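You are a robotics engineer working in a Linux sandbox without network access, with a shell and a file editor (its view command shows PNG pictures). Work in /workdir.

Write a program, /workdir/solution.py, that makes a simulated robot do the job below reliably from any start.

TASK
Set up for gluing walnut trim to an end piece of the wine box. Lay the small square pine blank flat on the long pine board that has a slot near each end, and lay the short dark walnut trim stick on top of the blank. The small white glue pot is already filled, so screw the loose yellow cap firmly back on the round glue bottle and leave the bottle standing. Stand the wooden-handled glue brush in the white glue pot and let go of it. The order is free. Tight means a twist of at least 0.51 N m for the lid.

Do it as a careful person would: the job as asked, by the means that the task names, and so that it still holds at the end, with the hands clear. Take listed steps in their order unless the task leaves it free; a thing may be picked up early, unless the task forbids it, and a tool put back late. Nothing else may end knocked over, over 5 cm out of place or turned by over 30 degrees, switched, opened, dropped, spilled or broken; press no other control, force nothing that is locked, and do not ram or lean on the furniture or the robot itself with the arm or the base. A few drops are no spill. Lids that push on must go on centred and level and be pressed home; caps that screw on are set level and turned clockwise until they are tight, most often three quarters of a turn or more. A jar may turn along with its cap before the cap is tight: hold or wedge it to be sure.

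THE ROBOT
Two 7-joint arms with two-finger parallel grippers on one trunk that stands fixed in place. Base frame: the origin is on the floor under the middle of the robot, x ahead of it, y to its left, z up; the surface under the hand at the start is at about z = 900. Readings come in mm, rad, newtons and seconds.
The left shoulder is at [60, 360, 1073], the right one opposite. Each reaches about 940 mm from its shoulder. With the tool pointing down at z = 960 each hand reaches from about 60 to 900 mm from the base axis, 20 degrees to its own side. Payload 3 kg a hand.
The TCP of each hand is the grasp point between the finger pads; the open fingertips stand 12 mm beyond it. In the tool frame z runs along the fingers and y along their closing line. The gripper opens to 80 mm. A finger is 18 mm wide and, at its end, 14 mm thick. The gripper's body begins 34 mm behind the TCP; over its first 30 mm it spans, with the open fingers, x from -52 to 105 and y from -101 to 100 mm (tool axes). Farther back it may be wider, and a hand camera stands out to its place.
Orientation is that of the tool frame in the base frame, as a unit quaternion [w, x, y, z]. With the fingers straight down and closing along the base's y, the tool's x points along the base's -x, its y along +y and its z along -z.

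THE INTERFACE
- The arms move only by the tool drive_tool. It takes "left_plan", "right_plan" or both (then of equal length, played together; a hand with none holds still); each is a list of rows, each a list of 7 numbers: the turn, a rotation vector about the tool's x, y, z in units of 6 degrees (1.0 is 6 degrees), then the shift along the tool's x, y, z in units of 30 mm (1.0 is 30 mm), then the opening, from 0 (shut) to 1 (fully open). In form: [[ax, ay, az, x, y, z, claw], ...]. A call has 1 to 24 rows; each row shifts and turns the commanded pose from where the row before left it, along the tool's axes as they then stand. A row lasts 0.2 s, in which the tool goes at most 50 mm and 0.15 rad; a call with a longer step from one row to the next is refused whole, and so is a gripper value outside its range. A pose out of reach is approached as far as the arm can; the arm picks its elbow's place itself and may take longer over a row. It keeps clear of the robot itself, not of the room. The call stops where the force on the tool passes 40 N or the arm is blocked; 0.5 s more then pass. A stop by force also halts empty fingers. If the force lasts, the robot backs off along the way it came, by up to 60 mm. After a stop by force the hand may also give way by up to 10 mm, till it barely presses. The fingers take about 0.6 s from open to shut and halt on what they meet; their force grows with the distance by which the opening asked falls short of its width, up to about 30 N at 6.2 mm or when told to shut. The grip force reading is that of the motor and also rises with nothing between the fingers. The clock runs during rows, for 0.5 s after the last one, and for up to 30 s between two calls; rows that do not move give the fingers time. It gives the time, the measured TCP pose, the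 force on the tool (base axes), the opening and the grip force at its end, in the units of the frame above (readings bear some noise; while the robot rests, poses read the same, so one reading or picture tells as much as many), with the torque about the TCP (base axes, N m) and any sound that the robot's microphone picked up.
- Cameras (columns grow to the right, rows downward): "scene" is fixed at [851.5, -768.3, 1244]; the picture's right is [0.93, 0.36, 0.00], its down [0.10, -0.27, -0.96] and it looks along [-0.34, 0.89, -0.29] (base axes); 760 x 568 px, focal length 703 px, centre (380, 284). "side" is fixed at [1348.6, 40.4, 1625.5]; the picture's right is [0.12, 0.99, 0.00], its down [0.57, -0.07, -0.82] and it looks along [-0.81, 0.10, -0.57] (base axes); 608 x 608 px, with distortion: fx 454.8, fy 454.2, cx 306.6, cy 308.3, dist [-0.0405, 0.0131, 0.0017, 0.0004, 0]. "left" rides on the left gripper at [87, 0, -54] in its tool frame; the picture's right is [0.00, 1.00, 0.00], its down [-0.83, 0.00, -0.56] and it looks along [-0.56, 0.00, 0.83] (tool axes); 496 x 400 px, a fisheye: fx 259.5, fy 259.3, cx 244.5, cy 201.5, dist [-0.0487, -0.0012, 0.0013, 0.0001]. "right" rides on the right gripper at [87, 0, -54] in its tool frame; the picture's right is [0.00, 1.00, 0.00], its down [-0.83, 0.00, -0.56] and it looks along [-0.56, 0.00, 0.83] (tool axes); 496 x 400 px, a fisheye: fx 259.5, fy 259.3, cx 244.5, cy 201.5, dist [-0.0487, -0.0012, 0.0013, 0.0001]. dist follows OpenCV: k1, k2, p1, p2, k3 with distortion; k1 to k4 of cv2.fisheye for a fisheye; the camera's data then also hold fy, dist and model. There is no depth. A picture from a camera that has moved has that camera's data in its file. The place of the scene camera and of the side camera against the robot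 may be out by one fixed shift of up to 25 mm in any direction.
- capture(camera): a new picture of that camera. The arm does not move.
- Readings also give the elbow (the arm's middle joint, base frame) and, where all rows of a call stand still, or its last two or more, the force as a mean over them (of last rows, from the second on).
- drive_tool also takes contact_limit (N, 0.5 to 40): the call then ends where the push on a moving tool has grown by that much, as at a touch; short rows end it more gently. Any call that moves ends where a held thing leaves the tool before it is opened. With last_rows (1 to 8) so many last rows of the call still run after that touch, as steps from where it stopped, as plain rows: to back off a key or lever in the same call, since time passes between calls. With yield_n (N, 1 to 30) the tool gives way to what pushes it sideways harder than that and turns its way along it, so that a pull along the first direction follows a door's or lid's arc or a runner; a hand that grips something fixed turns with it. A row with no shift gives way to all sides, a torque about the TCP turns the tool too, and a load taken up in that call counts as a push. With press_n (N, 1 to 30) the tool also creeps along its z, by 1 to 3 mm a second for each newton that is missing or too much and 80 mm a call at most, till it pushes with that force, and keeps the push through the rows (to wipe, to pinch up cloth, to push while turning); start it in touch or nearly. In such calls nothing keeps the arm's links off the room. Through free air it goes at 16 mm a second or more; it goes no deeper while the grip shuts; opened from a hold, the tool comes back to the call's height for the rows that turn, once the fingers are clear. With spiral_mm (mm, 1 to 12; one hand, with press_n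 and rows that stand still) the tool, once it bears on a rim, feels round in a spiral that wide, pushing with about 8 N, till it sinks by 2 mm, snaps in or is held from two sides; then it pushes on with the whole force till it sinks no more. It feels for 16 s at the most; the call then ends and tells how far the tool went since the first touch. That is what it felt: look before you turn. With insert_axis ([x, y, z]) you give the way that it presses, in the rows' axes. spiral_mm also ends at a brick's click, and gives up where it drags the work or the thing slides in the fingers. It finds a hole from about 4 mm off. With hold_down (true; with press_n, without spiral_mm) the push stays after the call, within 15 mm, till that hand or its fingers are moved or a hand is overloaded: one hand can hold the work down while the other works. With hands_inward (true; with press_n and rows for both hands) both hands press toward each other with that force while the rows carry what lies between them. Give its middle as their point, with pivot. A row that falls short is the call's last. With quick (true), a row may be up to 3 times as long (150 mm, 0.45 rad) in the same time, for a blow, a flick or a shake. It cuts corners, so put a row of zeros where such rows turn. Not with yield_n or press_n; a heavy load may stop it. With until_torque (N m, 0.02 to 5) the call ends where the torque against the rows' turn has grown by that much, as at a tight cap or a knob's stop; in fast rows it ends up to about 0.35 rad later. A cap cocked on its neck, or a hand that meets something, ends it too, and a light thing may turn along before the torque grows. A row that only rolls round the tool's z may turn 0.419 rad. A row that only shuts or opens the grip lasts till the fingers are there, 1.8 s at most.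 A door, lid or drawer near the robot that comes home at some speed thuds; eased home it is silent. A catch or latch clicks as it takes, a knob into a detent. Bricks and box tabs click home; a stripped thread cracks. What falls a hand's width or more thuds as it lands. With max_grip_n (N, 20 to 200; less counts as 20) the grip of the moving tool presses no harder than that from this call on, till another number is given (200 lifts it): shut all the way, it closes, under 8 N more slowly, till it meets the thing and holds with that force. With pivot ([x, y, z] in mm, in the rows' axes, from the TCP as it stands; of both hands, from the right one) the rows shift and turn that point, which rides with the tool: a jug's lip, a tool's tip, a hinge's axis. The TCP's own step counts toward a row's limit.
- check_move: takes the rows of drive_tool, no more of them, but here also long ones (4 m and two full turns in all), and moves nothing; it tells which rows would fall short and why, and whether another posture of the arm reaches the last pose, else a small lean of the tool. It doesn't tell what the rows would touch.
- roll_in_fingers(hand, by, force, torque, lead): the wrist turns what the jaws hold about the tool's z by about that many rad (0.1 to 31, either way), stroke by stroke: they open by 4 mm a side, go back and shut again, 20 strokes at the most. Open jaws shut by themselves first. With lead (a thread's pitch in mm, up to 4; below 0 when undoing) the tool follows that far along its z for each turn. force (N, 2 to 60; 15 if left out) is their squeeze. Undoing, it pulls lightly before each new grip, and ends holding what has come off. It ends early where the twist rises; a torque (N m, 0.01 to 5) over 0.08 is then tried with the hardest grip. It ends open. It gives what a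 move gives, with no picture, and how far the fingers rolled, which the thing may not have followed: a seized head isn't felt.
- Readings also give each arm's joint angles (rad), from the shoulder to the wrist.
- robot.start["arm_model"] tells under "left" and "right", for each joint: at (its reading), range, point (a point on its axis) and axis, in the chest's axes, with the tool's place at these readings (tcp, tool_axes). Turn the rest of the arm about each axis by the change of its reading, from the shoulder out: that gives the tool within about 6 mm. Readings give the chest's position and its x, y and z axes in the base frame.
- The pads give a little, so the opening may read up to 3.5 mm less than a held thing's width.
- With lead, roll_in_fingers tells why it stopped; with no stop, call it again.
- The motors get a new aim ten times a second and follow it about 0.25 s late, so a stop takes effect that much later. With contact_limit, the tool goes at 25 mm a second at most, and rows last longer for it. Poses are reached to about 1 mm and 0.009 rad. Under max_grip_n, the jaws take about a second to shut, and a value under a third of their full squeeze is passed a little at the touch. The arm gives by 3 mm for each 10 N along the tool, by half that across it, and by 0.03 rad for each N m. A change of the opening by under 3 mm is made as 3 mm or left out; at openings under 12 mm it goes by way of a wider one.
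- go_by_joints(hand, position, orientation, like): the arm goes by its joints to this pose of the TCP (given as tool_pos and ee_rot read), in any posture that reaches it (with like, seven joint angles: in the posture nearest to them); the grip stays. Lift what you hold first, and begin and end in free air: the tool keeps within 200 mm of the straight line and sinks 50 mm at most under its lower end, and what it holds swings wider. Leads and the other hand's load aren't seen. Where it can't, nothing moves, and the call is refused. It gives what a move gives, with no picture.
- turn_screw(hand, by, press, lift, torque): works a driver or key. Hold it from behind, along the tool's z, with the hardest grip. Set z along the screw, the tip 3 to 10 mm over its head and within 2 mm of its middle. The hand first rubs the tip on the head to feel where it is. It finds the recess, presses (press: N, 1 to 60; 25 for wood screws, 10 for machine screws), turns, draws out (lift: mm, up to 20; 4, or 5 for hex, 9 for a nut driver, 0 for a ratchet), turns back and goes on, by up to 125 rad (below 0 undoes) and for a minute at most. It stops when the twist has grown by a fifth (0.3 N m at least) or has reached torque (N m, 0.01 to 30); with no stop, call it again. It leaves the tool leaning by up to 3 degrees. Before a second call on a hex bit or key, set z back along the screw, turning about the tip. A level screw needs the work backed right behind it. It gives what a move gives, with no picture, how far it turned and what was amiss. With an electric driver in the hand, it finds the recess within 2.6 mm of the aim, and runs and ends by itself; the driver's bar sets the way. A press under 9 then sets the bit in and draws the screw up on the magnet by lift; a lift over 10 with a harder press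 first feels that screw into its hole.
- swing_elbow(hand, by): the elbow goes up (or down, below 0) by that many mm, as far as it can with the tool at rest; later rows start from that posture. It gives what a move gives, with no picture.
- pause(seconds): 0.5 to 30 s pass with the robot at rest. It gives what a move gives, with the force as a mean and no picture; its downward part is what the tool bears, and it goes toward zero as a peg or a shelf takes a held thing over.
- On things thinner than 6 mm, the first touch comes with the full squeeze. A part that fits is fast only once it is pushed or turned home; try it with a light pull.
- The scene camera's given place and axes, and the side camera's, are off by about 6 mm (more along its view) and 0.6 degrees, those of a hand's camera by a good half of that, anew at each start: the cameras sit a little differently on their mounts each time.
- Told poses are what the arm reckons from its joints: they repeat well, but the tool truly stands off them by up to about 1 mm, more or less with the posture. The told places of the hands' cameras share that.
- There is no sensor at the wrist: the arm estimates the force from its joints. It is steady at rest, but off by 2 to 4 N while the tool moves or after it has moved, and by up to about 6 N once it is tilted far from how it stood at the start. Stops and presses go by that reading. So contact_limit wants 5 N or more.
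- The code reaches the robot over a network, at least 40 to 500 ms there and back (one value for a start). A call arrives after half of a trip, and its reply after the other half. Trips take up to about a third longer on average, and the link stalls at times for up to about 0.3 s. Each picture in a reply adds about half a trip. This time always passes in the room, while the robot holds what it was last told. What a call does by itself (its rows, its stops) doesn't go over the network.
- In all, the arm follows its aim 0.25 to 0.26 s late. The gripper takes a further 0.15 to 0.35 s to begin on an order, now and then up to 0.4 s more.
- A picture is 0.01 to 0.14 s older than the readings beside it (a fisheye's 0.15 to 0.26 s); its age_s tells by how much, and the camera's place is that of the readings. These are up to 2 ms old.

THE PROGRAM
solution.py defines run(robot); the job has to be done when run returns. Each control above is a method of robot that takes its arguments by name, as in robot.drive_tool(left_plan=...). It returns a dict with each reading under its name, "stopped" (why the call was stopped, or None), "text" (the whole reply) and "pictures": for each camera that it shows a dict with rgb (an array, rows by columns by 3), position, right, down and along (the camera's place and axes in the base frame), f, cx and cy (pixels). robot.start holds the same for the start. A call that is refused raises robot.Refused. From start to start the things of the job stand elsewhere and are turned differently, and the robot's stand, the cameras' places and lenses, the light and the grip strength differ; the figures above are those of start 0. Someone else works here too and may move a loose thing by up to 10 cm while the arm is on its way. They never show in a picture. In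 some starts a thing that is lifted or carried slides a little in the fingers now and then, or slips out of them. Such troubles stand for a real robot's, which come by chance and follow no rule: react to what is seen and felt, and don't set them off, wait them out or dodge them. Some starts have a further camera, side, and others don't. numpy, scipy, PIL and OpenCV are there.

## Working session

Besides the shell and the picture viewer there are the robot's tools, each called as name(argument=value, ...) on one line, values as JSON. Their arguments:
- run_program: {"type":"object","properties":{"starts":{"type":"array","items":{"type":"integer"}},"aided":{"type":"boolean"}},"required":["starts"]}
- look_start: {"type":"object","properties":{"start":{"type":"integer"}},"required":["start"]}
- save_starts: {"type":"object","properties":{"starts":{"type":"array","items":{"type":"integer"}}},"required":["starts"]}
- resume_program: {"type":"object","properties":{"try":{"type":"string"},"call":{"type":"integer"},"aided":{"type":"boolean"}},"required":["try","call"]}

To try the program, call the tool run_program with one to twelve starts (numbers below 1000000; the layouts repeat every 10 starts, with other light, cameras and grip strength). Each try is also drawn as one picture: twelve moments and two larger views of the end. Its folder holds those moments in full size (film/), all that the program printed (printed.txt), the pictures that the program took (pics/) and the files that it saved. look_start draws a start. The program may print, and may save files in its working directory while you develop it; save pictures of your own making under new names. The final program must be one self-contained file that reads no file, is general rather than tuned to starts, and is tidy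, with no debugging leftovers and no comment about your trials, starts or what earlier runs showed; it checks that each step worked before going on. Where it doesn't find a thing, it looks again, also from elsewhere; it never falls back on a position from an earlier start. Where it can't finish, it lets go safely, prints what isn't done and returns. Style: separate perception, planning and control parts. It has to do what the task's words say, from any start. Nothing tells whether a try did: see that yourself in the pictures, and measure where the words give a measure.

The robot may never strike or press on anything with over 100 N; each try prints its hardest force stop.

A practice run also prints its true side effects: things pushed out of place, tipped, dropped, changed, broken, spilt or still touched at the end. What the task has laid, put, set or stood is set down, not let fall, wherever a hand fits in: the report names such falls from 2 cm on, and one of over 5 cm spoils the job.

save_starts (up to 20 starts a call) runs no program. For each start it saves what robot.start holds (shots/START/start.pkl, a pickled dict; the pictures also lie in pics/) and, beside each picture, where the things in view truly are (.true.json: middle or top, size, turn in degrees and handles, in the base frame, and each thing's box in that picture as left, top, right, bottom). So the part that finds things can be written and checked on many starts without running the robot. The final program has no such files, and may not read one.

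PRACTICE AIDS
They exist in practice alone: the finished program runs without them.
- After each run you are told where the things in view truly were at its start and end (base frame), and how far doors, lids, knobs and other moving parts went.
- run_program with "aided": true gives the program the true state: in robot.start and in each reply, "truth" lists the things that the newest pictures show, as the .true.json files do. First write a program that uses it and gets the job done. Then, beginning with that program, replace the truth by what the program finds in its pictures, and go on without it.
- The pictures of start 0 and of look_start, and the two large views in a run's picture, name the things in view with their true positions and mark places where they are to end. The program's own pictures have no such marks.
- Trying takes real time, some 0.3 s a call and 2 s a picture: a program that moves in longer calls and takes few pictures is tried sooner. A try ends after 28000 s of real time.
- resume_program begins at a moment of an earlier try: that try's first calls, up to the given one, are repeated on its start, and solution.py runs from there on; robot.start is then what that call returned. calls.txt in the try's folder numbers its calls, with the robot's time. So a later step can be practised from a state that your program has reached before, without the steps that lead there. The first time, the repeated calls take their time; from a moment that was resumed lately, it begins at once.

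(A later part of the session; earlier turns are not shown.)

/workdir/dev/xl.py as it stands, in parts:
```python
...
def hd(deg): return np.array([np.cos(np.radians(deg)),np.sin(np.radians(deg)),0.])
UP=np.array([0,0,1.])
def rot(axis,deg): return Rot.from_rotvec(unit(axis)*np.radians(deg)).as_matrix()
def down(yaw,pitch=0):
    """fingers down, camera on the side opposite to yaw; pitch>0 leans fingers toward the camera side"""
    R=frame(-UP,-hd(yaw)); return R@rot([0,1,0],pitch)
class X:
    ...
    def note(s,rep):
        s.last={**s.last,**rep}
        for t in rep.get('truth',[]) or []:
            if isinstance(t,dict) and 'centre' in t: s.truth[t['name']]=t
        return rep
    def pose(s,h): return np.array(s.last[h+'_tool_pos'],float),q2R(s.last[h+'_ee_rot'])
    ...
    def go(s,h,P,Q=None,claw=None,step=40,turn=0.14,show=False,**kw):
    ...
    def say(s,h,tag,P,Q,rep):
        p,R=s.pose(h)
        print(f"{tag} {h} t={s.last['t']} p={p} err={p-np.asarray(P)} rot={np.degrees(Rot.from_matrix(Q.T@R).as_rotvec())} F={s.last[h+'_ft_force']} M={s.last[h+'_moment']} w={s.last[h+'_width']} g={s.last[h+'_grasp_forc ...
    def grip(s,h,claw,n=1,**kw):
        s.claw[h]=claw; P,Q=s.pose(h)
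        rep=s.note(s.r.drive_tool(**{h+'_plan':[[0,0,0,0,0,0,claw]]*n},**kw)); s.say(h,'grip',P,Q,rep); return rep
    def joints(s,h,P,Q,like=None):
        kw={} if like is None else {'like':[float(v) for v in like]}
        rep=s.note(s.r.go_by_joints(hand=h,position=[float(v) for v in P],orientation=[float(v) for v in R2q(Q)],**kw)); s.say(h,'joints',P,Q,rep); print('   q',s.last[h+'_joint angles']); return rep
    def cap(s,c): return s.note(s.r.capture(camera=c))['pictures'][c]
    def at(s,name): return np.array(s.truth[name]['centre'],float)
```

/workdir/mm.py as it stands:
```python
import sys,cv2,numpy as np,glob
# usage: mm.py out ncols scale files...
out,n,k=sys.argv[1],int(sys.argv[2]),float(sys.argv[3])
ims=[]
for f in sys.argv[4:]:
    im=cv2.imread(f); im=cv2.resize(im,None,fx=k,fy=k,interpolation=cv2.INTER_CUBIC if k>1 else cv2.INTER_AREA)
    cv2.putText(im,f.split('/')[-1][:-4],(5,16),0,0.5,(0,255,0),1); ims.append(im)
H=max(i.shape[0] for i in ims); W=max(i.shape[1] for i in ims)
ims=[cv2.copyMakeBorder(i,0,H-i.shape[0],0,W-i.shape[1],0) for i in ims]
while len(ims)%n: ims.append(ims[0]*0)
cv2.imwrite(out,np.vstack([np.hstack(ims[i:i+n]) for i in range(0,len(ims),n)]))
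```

View /tmp/a.png

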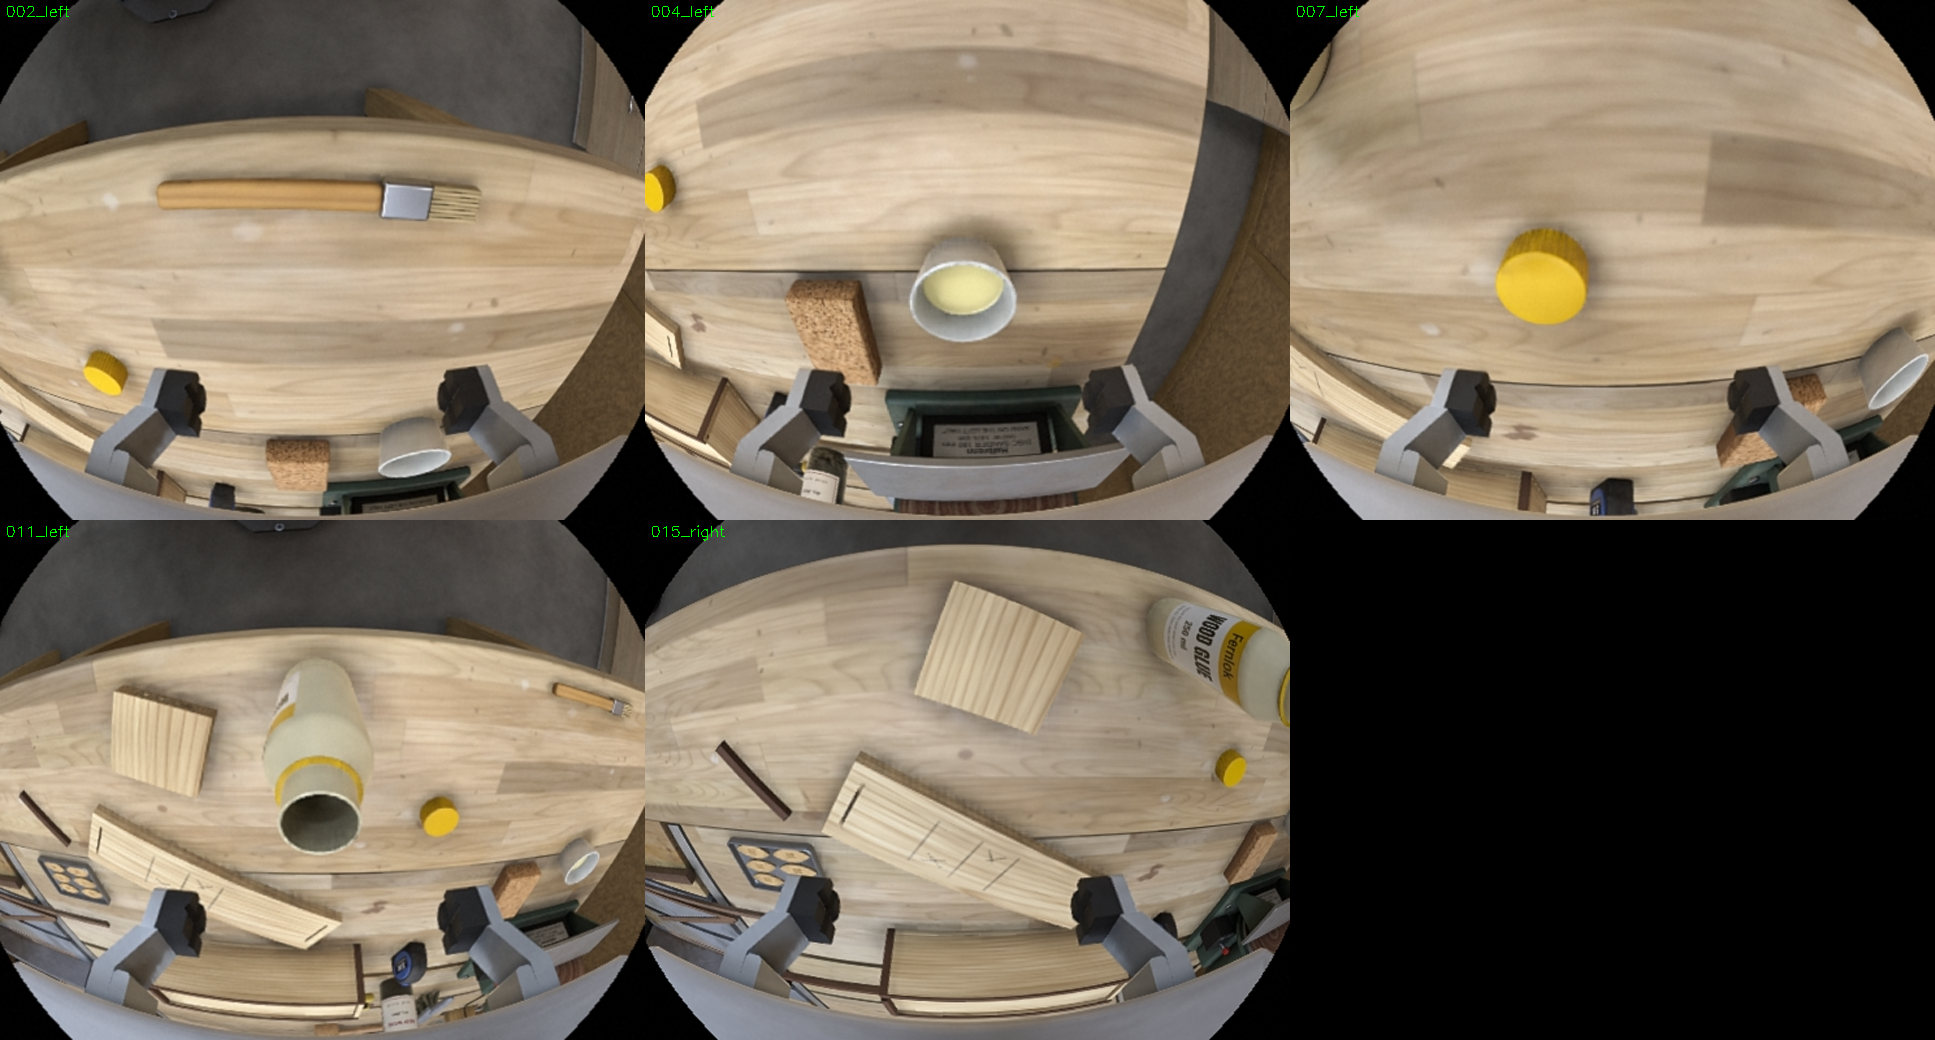

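```bash
cd /workdir/dev && cat > e2.py <<'E'
def run(robot):
    x=X(robot)
    ANG=50 if robot.start['left_tool_pos'][1]>350 else 89
    b=x.at('glue brush'); pot=x.at('glue pot'); yaw=x.truth['glue brush']['yaw']
    d=hd(yaw); g=b-d*25; g[2]=912.5
    R=down(yaw+180,35)   # camera on the bristle side
    print(R)
    x.joints('left',g+[0,0,100],R)
    x.go('left',g+[0,0,30],R,claw=0.5); x.cap('left')
    x.go('left',g,R,contact_limit=8)
    x.grip('left',0); x.cap('left')
    x.go('left',g+[0,0,150],R); x.cap('left'); print(x.truth['glue brush'])
    tip=b+d*80; tipT=R.T@(tip-g)
    Q=rot(np.cross(UP,d),ANG)@R
    aim=pot.copy(); aim[2]=904+3+9*np.cos(np.radians(ANG))/2
    if ANG<80: aim+=d*8
    P=aim-Q@tipT
    x.go('left',P+[0,0,70],Q); x.cap('left'); print(x.truth['glue brush'])
    x.go('left',P,Q,step=10); x.cap('left'); x.cap('side'); print(x.truth['glue brush'])
    x.grip('left',0.3); x.cap('left'); print(x.truth['glue brush'])
    x.grip('left',0.6); 
    x.go('left',P-Q[:,2]*50,Q,step=15); x.cap('left'); print(x.truth['glue brush'])
    robot.pause(seconds=10); x.cap('left'); x.cap('side'); print(x.truth['glue brush'],x.truth['glue pot'])
E
cat xl.py e2.py > ../solution.py
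```

```text
(no output)
```

run_program(starts=[0,10], aided=true)

```text
start 0: the program ran to its end; ended at 38 s after 21 calls; force stops 0; side effects: none; picture: runs/003_start0/film.png
truly, at the start (base frame, mm): square pine blank middle [559.0, -42.0, 909.0], turned -20.0 degrees; pine board face top [781.0, -35.0, 918.0], turned 57.0 degrees; short walnut trim middle [670.0, -288.0, 905.0], turned 34.0 degrees; round glue bottle middle [518.0, 108.0, 984.0], turned -6.0 degrees; glue brush middle [499.0, 424.0, 905.0], turned 88.0 degrees; glue pot top [748.0, 516.0, 904.0], turned 82.0 degrees; black stand middle [3120.0, -1841.0, 457.0], turned -90.0 degrees; lid middle [650.0, 238.0, 910.0], turned -90.0 degrees; glue pot middle [748.0, 516.0, 920.0], turned 82.0 degrees; sanding block middle [810.0, 403.0, 915.0], turned 0.0 degrees; beech joining wafer middle [777.0, -276.0, 906.0], turned -87.0 degrees; slotted pine board middle [781.0, -35.0, 909.0], turned 57.0 degrees; beech joining wafer middle [805.0, -276.0, 906.0], turned -92.0 degrees; beech joining wafer middle [777.0, -338.0, 906.0], turned -94.0 degrees; shallow steel tray middle [805.0, -307.0, 907.0], turned -90.0 degrees; beech joining wafer middle [833.0, -276.0, 906.0], turned -86.0 degrees
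truly, at the end (base frame, mm): square pine blank middle [559.0, -42.0, 909.0], turned -20.0 degrees; pine board face top [781.0, -35.0, 918.0], turned 57.0 degrees; short walnut trim middle [670.0, -288.0, 905.0], turned 34.0 degrees; round glue bottle middle [518.0, 108.0, 984.0], turned -6.0 degrees; glue brush middle [747.0, 464.0, 944.0], turned 93.0 degrees; glue pot top [748.0, 516.0, 904.0], turned 82.0 degrees; black stand middle [3120.0, -1841.0, 457.0], turned -90.0 degrees; glue pot middle [748.0, 516.0, 920.0], turned 82.0 degrees; sanding block middle [810.0, 403.0, 915.0], turned 0.0 degrees; sanding disc middle [953.0, 540.0, 1025.0], turned to 0.0 degrees (shut 0.0, open 360.0); sander switch middle [1025.0, 457.0, 988.0], turned to -22.0 degrees (shut -22.0, open 22.0); lid middle [650.0, 238.0, 910.0], turned -90.0 degrees; tape measure middle [980.0, 270.0, 933.0], turned -20.0 degrees; beech joining wafer middle [777.0, -276.0, 906.0], turned -87.0 degrees; slotted pine board middle [781.0, -35.0, 909.0], turned 57.0 degrees; beech joining wafer middle [805.0, -276.0, 906.0], turned -92.0 degrees
truly, parts that move: sanding disc turns from 0 (shut) to 360 (open) degrees: 0 at the start, 0 to 0 on the way, 0 at the end; sander switch turns from -22 (shut) to 22 (open) degrees: -22 at the start, -22 to -22 on the way, -22 at the end
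] M=[-0.09, 0.01, 0.06] w=80.1 g=0.0 stop=None pics=[]
   q [0.325, -0.202, -0.204, 2.489, -0.764, 1.063, -1.026]
go left t=4.2 p=[497.8 400.1 942.3] err=[-0.33  1.08 -0.2 ] rot=[ 0.22  0.05 -0.32] F=[-1.7, -0.3, -0.6] M=[0.0, -0.19, -0.11] w=39.9 g=0.0 stop=None pics=[]
go left t=7.1 p=[498.6 398.7 915.2] err=[ 0.47 -0.32  2.7 ] rot=[-0.08  0.05  0.1 ] F=[-2.4, 0.4, 5.3] M=[0.13, -0.15, -0.06] w=39.9 g=0.0 stop=None pics=[]
grip left t=8.7 p=[498.9 397.9 915. ] err=[ 0.3 -0.8 -0.2] rot=[-0.02  0.02  0.08] F=[-3.8, -1.8, 6.8] M=[-0.02, -0.08, -0.16] w=13.2 g=30.7 stop=None pics=[]
go left t=11.3 p=[ 497.4  400.7 1060.3] err=[-0.73  1.68 -2.2 ] rot=[ 0.09 -0.18 -0.19] F=[-1.7, -0.3, -1.6] M=[0.15, -0.12, -0.05] w=13.2 g=29.7 stop=None pics=[]
{'name': 'glue brush', 'centre': [498.0, 427.0, 1051.0], 'size': [160.0, 19.0, 11.0], 'yaw': 88.0, 'tilt': 0, 'foot_top_z': [1045.0, 1056.0]}
go left t=14.7 p=[ 746.9  461.2 1064.4] err=[ 0.78 -1.09 -0.75] rot=[0.18 0.12 0.26] F=[-0.1, -0.1, -1.0] M=[0.05, -0.07, -0.01] w=13.2 g=30.1 stop=None pics=[]
{'name': 'glue brush', 'centre': [747.0, 471.0, 1039.0], 'size': [160.0, 19.0, 11.0], 'yaw': 87.0, 'tilt': 50, 'foot_top_z': [974.0, 1104.0]}
go left t=17.7 p=[746.1 462.2 995.5] err=[-0.02 -0.09  0.35] rot=[ 0.11  0.13 -0.3 ] F=[-0.1, 1.4, -1.7] M=[-0.33, 0.03, 0.06] w=13.2 g=29.9 stop=None pics=[]
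{'name': 'glue brush', 'centre': [746.0, 472.0, 970.0], 'size': [160.0, 19.0, 11.0], 'yaw': 88.0, 'tilt': 50, 'foot_top_z': [905.0, 1035.0]}
grip left t=20.4 p=[746.1 462.1 995.7] err=[ 0.  -0.1  0.2] rot=[0. 0. 0.] F=[-0.4, 1.2, -2.1] M=[-0.3, -0.01, 0.1] w=24.3 g=0.0 stop=None pics=[]
{'name': 'glue brush', 'centre': [747.0, 464.0, 944.0], 'size': [160.0, 19.0, 11.0], 'yaw': 93.0, 'tilt': 6, 'foot_top_z': [930.0, 958.0]}
grip left t=22.7 p=[746.1 462.1 995.7] err=[0. 0. 0.] rot=[0. 0. 0.] F=[-0.4, 1.3, -2.1] M=[-0.31, -0.03, 0.1] w=48.3 g=0.0 stop=None pics=[]
go left t=24.5 p=[ 745.7  476.2 1043.1] err=[-0.88  0.98 -0.34] rot=[-0.08 -0.28  0.22] F=[0.3, 0.4, -1.4] M=[-0.03, -0.07, 0.01] w=48.3 g=0.0 stop=None pics=[]
{'name': 'glue brush', 'centre': [747.0, 464.0, 944.0], 'size': [160.0, 19.0, 11.0], 'yaw': 93.0, 'tilt': 6, 'foot_top_z': [930.0, 958.0]}
{'name': 'glue brush', 'centre': [747.0, 464.0, 944.0], 'size': [160.0, 19.0, 11.0], 'yaw': 93.0, 'tilt': 6, 'foot_top_z': [930.0, 958.0]} {'name': 'glue pot', 'centre': [748.0, 516.0, 920.0], 'size': [72.0, 70.0, 40.0], 'yaw': 82.0, 'tilt': 0, 'foot_top_z': [900.0, 940.0]}

start 10: the program ran to its end; ended at 30 s after 21 calls; force stops 0; side effects: none; picture: runs/003_start10/film.png
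truly, at the start (base frame, mm): square pine blank middle [559.0, -42.0, 909.0], turned -20.0 degrees; pine board face top [781.0, -35.0, 918.0], turned 57.0 degrees; short walnut trim middle [670.0, -288.0, 905.0], turned 34.0 degrees; round glue bottle middle [518.0, 108.0, 984.0], turned -6.0 degrees; glue brush middle [499.0, 424.0, 905.0], turned 88.0 degrees; glue pot top [748.0, 516.0, 904.0], turned 82.0 degrees; black stand middle [3120.0, -1841.0, 457.0], turned -90.0 degrees; lid middle [650.0, 238.0, 910.0], turned -90.0 degrees; sanding block middle [810.0, 403.0, 915.0], turned 0.0 degrees; glue pot middle [748.0, 516.0, 920.0], turned 82.0 degrees
truly, at the end (base frame, mm): square pine blank middle [559.0, -42.0, 909.0], turned -20.0 degrees; pine board face top [781.0, -35.0, 918.0], turned 57.0 degrees; short walnut trim middle [670.0, -288.0, 905.0], turned 34.0 degrees; round glue bottle middle [518.0, 108.0, 984.0], turned -6.0 degrees; glue brush middle [747.0, 517.0, 984.0], turned -25.0 degrees; glue pot top [748.0, 516.0, 904.0], turned 82.0 degrees; glue pot middle [748.0, 516.0, 920.0], turned 82.0 degrees; sanding disc middle [953.0, 540.0, 1025.0], turned to 0.0 degrees (shut 0.0, open 360.0); sanding block middle [810.0, 403.0, 915.0], turned 0.0 degrees; sander switch middle [1025.0, 457.0, 988.0], turned to -22.0 degrees (shut -22.0, open 22.0); lid middle [650.0, 238.0, 910.0], turned -90.0 degrees; tape measure middle [980.0, 270.0, 933.0], turned -20.0 degrees
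truly, parts that move: sanding disc turns from 0 (shut) to 360 (open) degrees: 0 at the start, 0 to 0 on the way, 0 at the end; sander switch turns from -22 (shut) to 22 (open) degrees: -22 at the start, -22 to -22 on the way, -22 at the end
t=[ 0.17 -0.1  -0.16] F=[-1.0, -2.0, -0.5] M=[0.26, -0.08, -0.1] w=39.9 g=0.1 stop=None pics=[]
go left t=5.6 p=[498.6 398.6 915.4] err=[ 0.47 -0.42  2.9 ] rot=[ 0.14 -0.28 -0.09] F=[-0.8, -0.4, -0.7] M=[0.13, -0.05, -0.17] w=39.9 g=0.1 stop=stopped in row 1 (left hand): the force on the tool changed by as much as was asked; the commanded pose now lies on the row's line, as far along as the tool got pics=[]
grip left t=6.8 p=[498.6 398.7 915.4] err=[0.  0.1 0. ] rot=[0. 0. 0.] F=[-0.9, -0.3, -0.6] M=[0.09, -0.05, -0.2] w=13.3 g=30.1 stop=None pics=[]
go left t=8.4 p=[ 497.6  398.7 1061.9] err=[-0.53 -0.32 -0.6 ] rot=[-0.21  0.08 -0.03] F=[0.4, -0.9, -1.9] M=[0.33, 0.0, -0.16] w=13.3 g=29.8 stop=None pics=[]
{'name': 'glue brush', 'centre': [499.0, 424.0, 1052.0], 'size': [160.0, 19.0, 11.0], 'yaw': 88.0, 'tilt': 1, 'foot_top_z': [1046.0, 1058.0]}
go left t=11.7 p=[ 749.2  520.6 1082. ] err=[ 1.   -1.06 -0.19] rot=[-0.01  0.    0.19] F=[1.9, 2.0, 0.5] M=[0.01, 0.39, -0.12] w=13.3 g=29.7 stop=None pics=[]
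{'name': 'glue brush', 'centre': [748.0, 512.0, 1056.0], 'size': [160.0, 19.0, 11.0], 'yaw': 78.0, 'tilt': 89, 'foot_top_z': [976.0, 1137.0]}
go left t=13.9 p=[ 747.4  523.  1013.2] err=[-0.8   1.34  1.01] rot=[-0.05  0.25 -0.07] F=[0.8, 4.1, 5.2] M=[0.19, 0.04, 0.11] w=13.3 g=29.6 stop=None pics=[]
{'name': 'glue brush', 'centre': [747.0, 514.0, 987.0], 'size': [160.0, 19.0, 11.0], 'yaw': 81.0, 'tilt': 89, 'foot_top_z': [907.0, 1068.0]}
grip left t=15.4 p=[ 747.6  523.  1012.7] err=[ 0.2  0.  -0.5] rot=[-0.07  0.    0.22] F=[2.3, 4.1, 3.9] M=[0.12, 0.17, -0.16] w=24.1 g=0.0 stop=None pics=[]
{'name': 'glue brush', 'centre': [747.0, 517.0, 984.0], 'size': [160.0, 19.0, 11.0], 'yaw': -91.0, 'tilt': 90, 'foot_top_z': [904.0, 1065.0]}
grip left t=17.0 p=[ 747.7  522.8 1012.6] err=[ 0.1 -0.2 -0.1] rot=[-0.11  0.25 -0.04] F=[0.6, 2.9, 4.0] M=[0.08, 0.11, -0.15] w=48.3 g=0.0 stop=None pics=[]
go left t=18.5 p=[ 749.4  561.5 1041. ] err=[-0.21 -0.59 -0.58] rot=[ 0.53 -0.19 -0.17] F=[3.6, 2.0, -1.3] M=[-0.11, 0.27, -0.37] w=48.3 g=0.0 stop=None pics=[]
{'name': 'glue brush', 'centre': [747.0, 517.0, 984.0], 'size': [160.0, 19.0, 11.0], 'yaw': -25.0, 'tilt': 90, 'foot_top_z': [904.0, 1064.0]}
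{'name': 'glue brush', 'centre': [747.0, 517.0, 984.0], 'size': [160.0, 19.0, 11.0], 'yaw': -25.0, 'tilt': 90, 'foot_top_z': [904.0, 1064.0]} {'name': 'glue pot', 'centre': [748.0, 516.0, 920.0], 'size': [72.0, 70.0, 40.0], 'yaw': 82.0, 'tilt': 0, 'foot_top_z': [900.0, 940.0]}
```

```bash
cd /workdir; ls runs/003_start0/pics runs/003_start10/pics | grep png | tr '\n' ' '; a=runs/003_start0/pics; b=runs/003_start10/pics; python3 mm.py /tmp/a.png 4 0.9 $(ls $a/*left.png | sed -n '3p;6p;7p;9p') $(ls $b/*left.png | sed -n '3p;6p;7p;9p')
```

```text
000_left.png 000_right.png 000_scene.png 000_side.png 003_left.png 007_left.png 009_left.png 012_left.png 014_left.png 015_side.png 018_left.png 021_left.png 024_left.png 025_side.png 000_left.png 000_right.png 000_scene.png 000_side.png 003_left.png 007_left.png 009_left.png 012_left.png 014_left.png 015_side.png 017_left.png 021_left.png 024_left.png 025_side.png 
```

View /tmp/a.png

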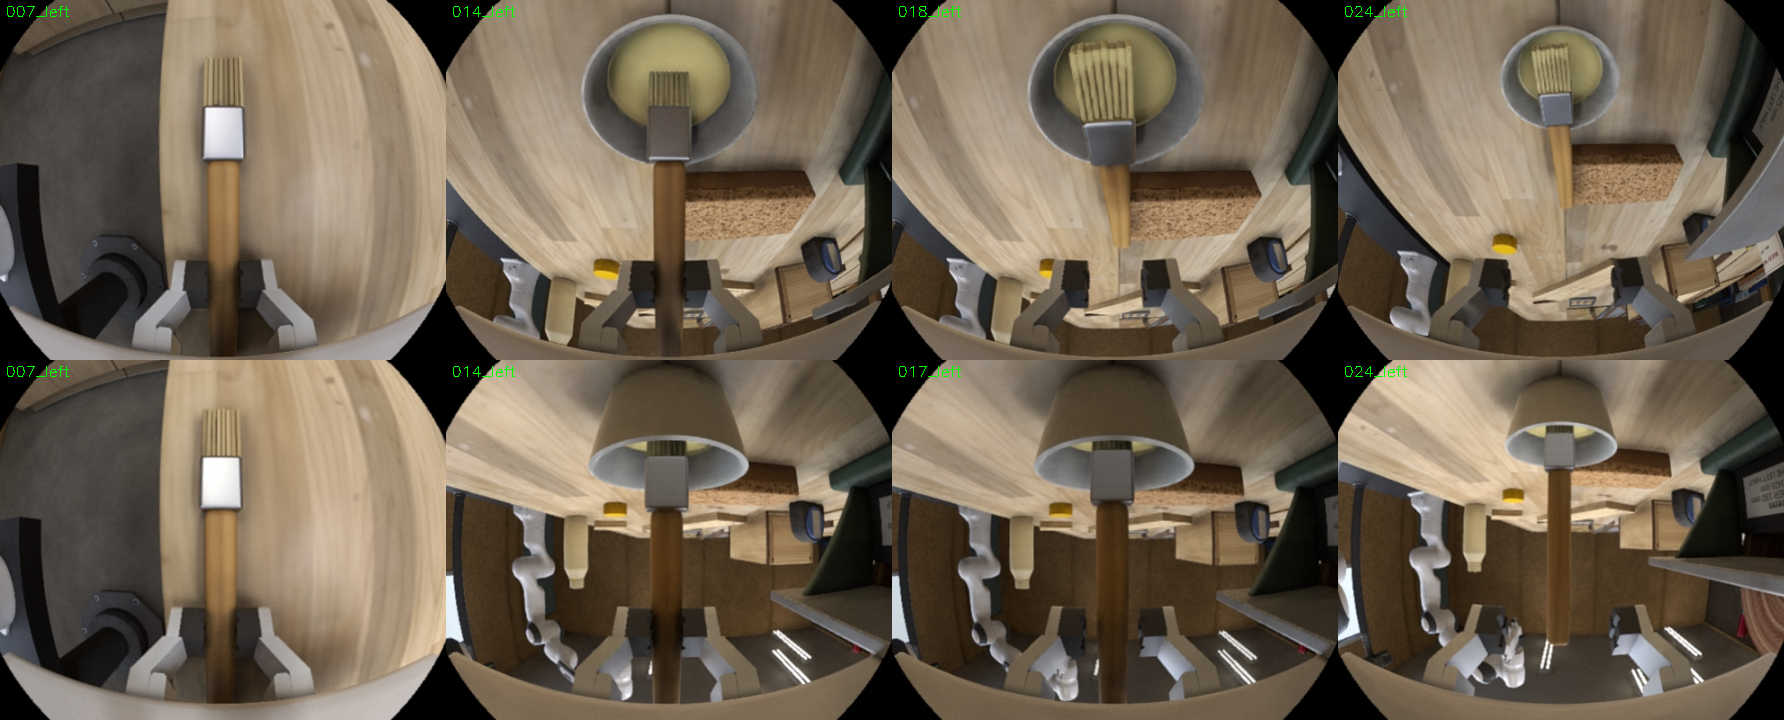

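```bash
cd /workdir/dev && cat > e3.py <<'E'
def run(robot):
    x=X(robot)
    PRESS=10 if robot.start['left_tool_pos'][1]>350 else 30
    def tr():
        x.cap('left'); print('    ',[(n,x.truth[n]['centre'],x.truth[n]['yaw'],x.truth[n]['tilt']) for n in('lid','round glue bottle')])
    lid=x.at('lid'); bot=x.at('round glue bottle')
    R=down(0)
    x.go('left',[lid[0],lid[1],1000],R,claw=0.8)
    x.go('left',[lid[0],lid[1],917],R)
    x.grip('left',0,max_grip_n=200); tr()
    x.go('left',[lid[0],lid[1],1110],R)
    R=down(100)
    x.go('left',[bot[0],bot[1],1100],R); tr()
    rep=x.go('left',[bot[0],bot[1],1060],R,step=4,contact_limit=6); tr(); print(rep['text'])
    for k in range(9):
        P,Q=x.pose('left')
        rep=x.note(robot.drive_tool(left_plan=[[0,0,1.5,0,0,0,0]]*4,press_n=PRESS,until_torque=0.8)); x.say('left','turn',P,Q,rep); tr()
        if rep['stopped']: print(rep['text']); break
    x.grip('left',0.8); P,Q=x.pose('left'); x.go('left',P+[0,0,50],Q); tr()
E
cat xl.py e3.py > ../solution.py
```

```text
(no output)
```

run_program(starts=[0,10], aided=true)

```text
start 0: the program ran to its end; ended at 46 s after 30 calls; force stops 0; side effects: none; picture: runs/004_start0/film.png
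truly, at the start (base frame, mm): square pine blank middle [559.0, -42.0, 909.0], turned -20.0 degrees; pine board face top [781.0, -35.0, 918.0], turned 57.0 degrees; short walnut trim middle [670.0, -288.0, 905.0], turned 34.0 degrees; round glue bottle middle [518.0, 108.0, 984.0], turned -6.0 degrees; glue brush middle [499.0, 424.0, 905.0], turned 88.0 degrees; glue pot top [748.0, 516.0, 904.0], turned 82.0 degrees; black stand middle [3120.0, -1841.0, 457.0], turned -90.0 degrees; lid middle [650.0, 238.0, 910.0], turned -90.0 degrees; glue pot middle [748.0, 516.0, 920.0], turned 82.0 degrees; sanding block middle [810.0, 403.0, 915.0], turned 0.0 degrees; beech joining wafer middle [777.0, -276.0, 906.0], turned -87.0 degrees; slotted pine board middle [781.0, -35.0, 909.0], turned 57.0 degrees; beech joining wafer middle [805.0, -276.0, 906.0], turned -92.0 degrees; beech joining wafer middle [777.0, -338.0, 906.0], turned -94.0 degrees; shallow steel tray middle [805.0, -307.0, 907.0], turned -90.0 degrees; beech joining wafer middle [833.0, -276.0, 906.0], turned -86.0 degrees
truly, at the end (base frame, mm): square pine blank middle [559.0, -42.0, 909.0], turned -20.0 degrees; pine board face top [781.0, -35.0, 918.0], turned 57.0 degrees; short walnut trim middle [670.0, -288.0, 905.0], turned 34.0 degrees; round glue bottle middle [519.0, 108.0, 984.0], turned -85.0 degrees; glue brush middle [499.0, 424.0, 905.0], turned 88.0 degrees; glue pot top [748.0, 516.0, 904.0], turned 82.0 degrees; lid middle [519.0, 108.0, 1062.0], turned 46.0 degrees; slotted pine board middle [781.0, -35.0, 909.0], turned 57.0 degrees; beech joining wafer middle [777.0, -276.0, 906.0], turned -87.0 degrees; beech joining wafer middle [805.0, -276.0, 906.0], turned -92.0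 degrees; beech joining wafer middle [777.0, -338.0, 906.0], turned -94.0 degrees; shallow steel tray middle [805.0, -307.0, 907.0], turned -90.0 degrees; beech joining wafer middle [833.0, -276.0, 906.0], turned -86.0 degrees; beech joining wafer middle [805.0, -338.0, 906.0], turned -85.0 degrees; beech joining wafer middle [833.0, -338.0, 906.0], turned -93.0 degrees
] err=[ 0.2 -0.1 -0.4] rot=[-0.08  0.13 36.03] F=[-0.9, -1.1, 8.6] M=[-0.06, 0.03, 0.06] w=39.0 g=30.2 stop=None pics=[]
     [('lid', [518.0, 108.0, 1064.0], -62.0, 0), ('round glue bottle', [518.0, 107.0, 984.0], -9.0, 0)]
turn left t=25.5 p=[ 518.6  107.4 1070.6] err=[-0.3 -0.2 -0.3] rot=[ 0.05 -0.31 35.81] F=[-1.7, -1.3, 9.5] M=[0.13, -0.05, -0.18] w=39.0 g=30.1 stop=None pics=[]
     [('lid', [518.0, 108.0, 1063.0], -98.0, 0), ('round glue bottle', [518.0, 107.0, 984.0], -9.0, 0)]
turn left t=28.4 p=[ 518.3  107.4 1070.2] err=[-0.3  0.  -0.4] rot=[ 0.2   0.13 36.23] F=[-1.5, -1.0, 8.0] M=[0.12, -0.01, 0.1] w=39.0 g=29.8 stop=None pics=[]
     [('lid', [518.0, 108.0, 1063.0], -134.0, 0), ('round glue bottle', [518.0, 108.0, 984.0], -9.0, 0)]
turn left t=30.9 p=[ 518.2  107.  1069.9] err=[-0.1 -0.4 -0.3] rot=[-0.15  0.13 35.82] F=[-3.3, -1.3, 8.4] M=[0.17, -0.15, 0.0] w=39.0 g=29.8 stop=None pics=[]
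     [('lid', [518.0, 108.0, 1063.0], -170.0, 0), ('round glue bottle', [518.0, 108.0, 984.0], -9.0, 0)]
turn left t=33.3 p=[ 517.9  107.  1069.4] err=[-0.3  0.  -0.5] rot=[ 0.02 -0.03 36.28] F=[-1.7, -0.9, 9.3] M=[0.02, 0.06, -0.02] w=39.0 g=29.6 stop=None pics=[]
     [('lid', [518.0, 108.0, 1062.0], 154.0, 0), ('round glue bottle', [518.0, 108.0, 984.0], -9.0, 0)]
turn left t=35.8 p=[ 519.1  107.6 1069.1] err=[ 1.2  0.6 -0.3] rot=[ 0.05  0.13 35.73] F=[-0.8, 2.4, 7.9] M=[0.04, -0.18, 0.02] w=39.0 g=30.3 stop=None pics=[]
     [('lid', [520.0, 108.0, 1062.0], 118.0, 0), ('round glue bottle', [520.0, 108.0, 984.0], -15.0, 0)]
turn left t=38.3 p=[ 518.6  107.1 1069. ] err=[-0.5 -0.5 -0.1] rot=[-0.04 -0.   36.29] F=[-2.7, 1.0, 10.3] M=[0.19, 0.05, 0.14] w=39.0 g=29.8 stop=None pics=[]
     [('lid', [519.0, 107.0, 1062.0], 82.0, 0), ('round glue bottle', [519.0, 107.0, 984.0], -49.0, 0)]
turn left t=40.8 p=[ 518.3  107.3 1069. ] err=[-0.3  0.2  0. ] rot=[-0.02  0.24 35.78] F=[-1.2, 0.9, 10.9] M=[0.01, 0.04, -0.06] w=39.0 g=30.1 stop=None pics=[]
     [('lid', [519.0, 107.0, 1062.0], 46.0, 0), ('round glue bottle', [519.0, 107.0, 984.0], -85.0, 0)]
grip left t=44.0 p=[ 518.2  107.4 1069.1] err=[-0.1  0.1  0.1] rot=[-0.04 -0.11  0.11] F=[-0.2, 0.7, -2.1] M=[0.04, 0.04, -0.01] w=63.9 g=0.1 stop=None pics=[]
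go left t=45.4 p=[ 518.   108.1 1114.4] err=[-0.2  0.7 -4.7] rot=[0.04 0.11 0.  ] F=[0.0, 0.9, -0.4] M=[-0.08, -0.02, -0.04] w=63.9 g=0.0 stop=None pics=[]
     [('lid', [519.0, 108.0, 1062.0], 46.0, 0), ('round glue bottle', [519.0, 108.0, 984.0], -85.0, 0)]

start 10: the program ran to its end; ended at 32 s after 30 calls; force stops 0; side effects: none; picture: runs/004_start10/film.png
truly, at the start (base frame, mm): square pine blank middle [559.0, -42.0, 909.0], turned -20.0 degrees; pine board face top [781.0, -35.0, 918.0], turned 57.0 degrees; short walnut trim middle [670.0, -288.0, 905.0], turned 34.0 degrees; round glue bottle middle [518.0, 108.0, 984.0], turned -6.0 degrees; glue brush middle [499.0, 424.0, 905.0], turned 88.0 degrees; glue pot top [748.0, 516.0, 904.0], turned 82.0 degrees; black stand middle [3120.0, -1841.0, 457.0], turned -90.0 degrees; lid middle [650.0, 238.0, 910.0], turned -90.0 degrees; sanding block middle [810.0, 403.0, 915.0], turned 0.0 degrees; glue pot middle [748.0, 516.0, 920.0], turned 82.0 degrees
truly, at the end (base frame, mm): square pine blank middle [559.0, -42.0, 909.0], turned -20.0 degrees; pine board face top [781.0, -35.0, 918.0], turned 57.0 degrees; short walnut trim middle [670.0, -288.0, 905.0], turned 34.0 degrees; round glue bottle middle [522.0, 105.0, 984.0], turned -62.0 degrees; glue brush middle [499.0, 424.0, 905.0], turned 88.0 degrees; glue pot top [748.0, 516.0, 904.0], turned 82.0 degrees; lid middle [522.0, 105.0, 1062.0], turned 46.0 degrees; slotted pine board middle [781.0, -35.0, 909.0], turned 57.0 degrees
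truly, parts that move: sliding box lid slides from 0 (shut) to 330 (open) mm: 0 at the start, 0 to 0 on the way, 0 at the end; sanding disc turns from 0 (shut) to 360 (open) degrees: 0 at the start, 0 to 0 on the way, 0 at the end; sander switch turns from -22 (shut) to 22 (open) degrees: -22 at the start, -22 to -22 on the way, -22 at the end
] err=[ 0.7 -0.4 -0.8] rot=[ 0.23 -0.36 36.09] F=[-1.9, -1.4, 29.7] M=[0.16, 0.19, 0.0] w=38.8 g=29.8 stop=None pics=[]
     [('lid', [520.0, 107.0, 1064.0], -62.0, 0), ('round glue bottle', [519.0, 107.0, 984.0], -7.0, 0)]
turn left t=19.0 p=[ 520.1  106.  1070.2] err=[ 0.4 -0.8 -0.1] rot=[ 0.    0.13 36.04] F=[-3.0, -2.2, 30.8] M=[0.1, 0.13, -0.1] w=38.8 g=30.4 stop=None pics=[]
     [('lid', [520.0, 106.0, 1063.0], -98.0, 0), ('round glue bottle', [520.0, 107.0, 984.0], -7.0, 0)]
turn left t=20.6 p=[ 519.5  105.8 1069.5] err=[-0.6 -0.2 -0.7] rot=[ 0.08 -0.37 35.77] F=[-2.3, 1.1, 28.7] M=[0.06, 0.4, 0.0] w=38.8 g=30.4 stop=None pics=[]
     [('lid', [520.0, 106.0, 1063.0], -134.0, 0), ('round glue bottle', [520.0, 107.0, 984.0], -7.0, 0)]
turn left t=22.2 p=[ 519.6  106.2 1069. ] err=[ 0.1  0.4 -0.5] rot=[ 0.19 -0.11 36.3 ] F=[-2.6, -0.5, 30.5] M=[0.2, 0.55, -0.05] w=38.8 g=29.6 stop=None pics=[]
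     [('lid', [520.0, 107.0, 1063.0], -170.0, 0), ('round glue bottle', [520.0, 107.0, 984.0], -7.0, 0)]
turn left t=23.8 p=[ 519.5  106.2 1068.5] err=[-0.1  0.  -0.5] rot=[ 0.12  0.16 36.05] F=[-3.6, -0.6, 30.3] M=[0.24, 0.31, 0.04] w=38.8 g=29.8 stop=None pics=[]
     [('lid', [520.0, 107.0, 1062.0], 154.0, 0), ('round glue bottle', [520.0, 107.0, 984.0], -7.0, 0)]
turn left t=25.5 p=[ 519.4  105.8 1068.1] err=[-0.1 -0.4 -0.4] rot=[ 0.13  0.06 35.98] F=[-2.3, 2.3, 29.7] M=[0.19, 0.16, -0.01] w=38.8 g=30.3 stop=None pics=[]
     [('lid', [520.0, 106.0, 1062.0], 118.0, 0), ('round glue bottle', [520.0, 107.0, 984.0], -8.0, 0)]
turn left t=27.1 p=[ 521.5  105.6 1067.7] err=[ 2.1 -0.2 -0.4] rot=[-0.35  0.46 35.44] F=[0.4, -0.8, 29.0] M=[0.16, 0.02, 0.15] w=38.8 g=29.8 stop=None pics=[]
     [('lid', [522.0, 106.0, 1062.0], 82.0, 0), ('round glue bottle', [522.0, 106.0, 984.0], -26.0, 0)]
turn left t=28.7 p=[ 521.6  105.5 1067.6] err=[ 0.1 -0.1 -0.1] rot=[ 0.04 -0.07 36.23] F=[1.8, -1.0, 29.0] M=[-0.11, 0.19, 0.02] w=38.8 g=30.0 stop=None pics=[]
     [('lid', [522.0, 105.0, 1062.0], 46.0, 0), ('round glue bottle', [522.0, 105.0, 984.0], -62.0, 0)]
grip left t=31.0 p=[ 521.7  105.4 1067.6] err=[ 0.1 -0.1  0. ] rot=[-0.19 -0.17  0.11] F=[0.8, -0.2, -0.2] M=[0.07, 0.01, -0.07] w=64.0 g=0.1 stop=None pics=[]
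go left t=32.0 p=[ 519.4  107.3 1105.6] err=[ -2.3   1.9 -12. ] rot=[-0.23 -0.28 -0.  ] F=[0.5, -1.0, 0.9] M=[0.11, 0.14, -0.04] w=64.0 g=0.0 stop=None pics=[]
     [('lid', [522.0, 105.0, 1062.0], 46.0, 0), ('round glue bottle', [522.0, 105.0, 984.0], -62.0, 0)]
```

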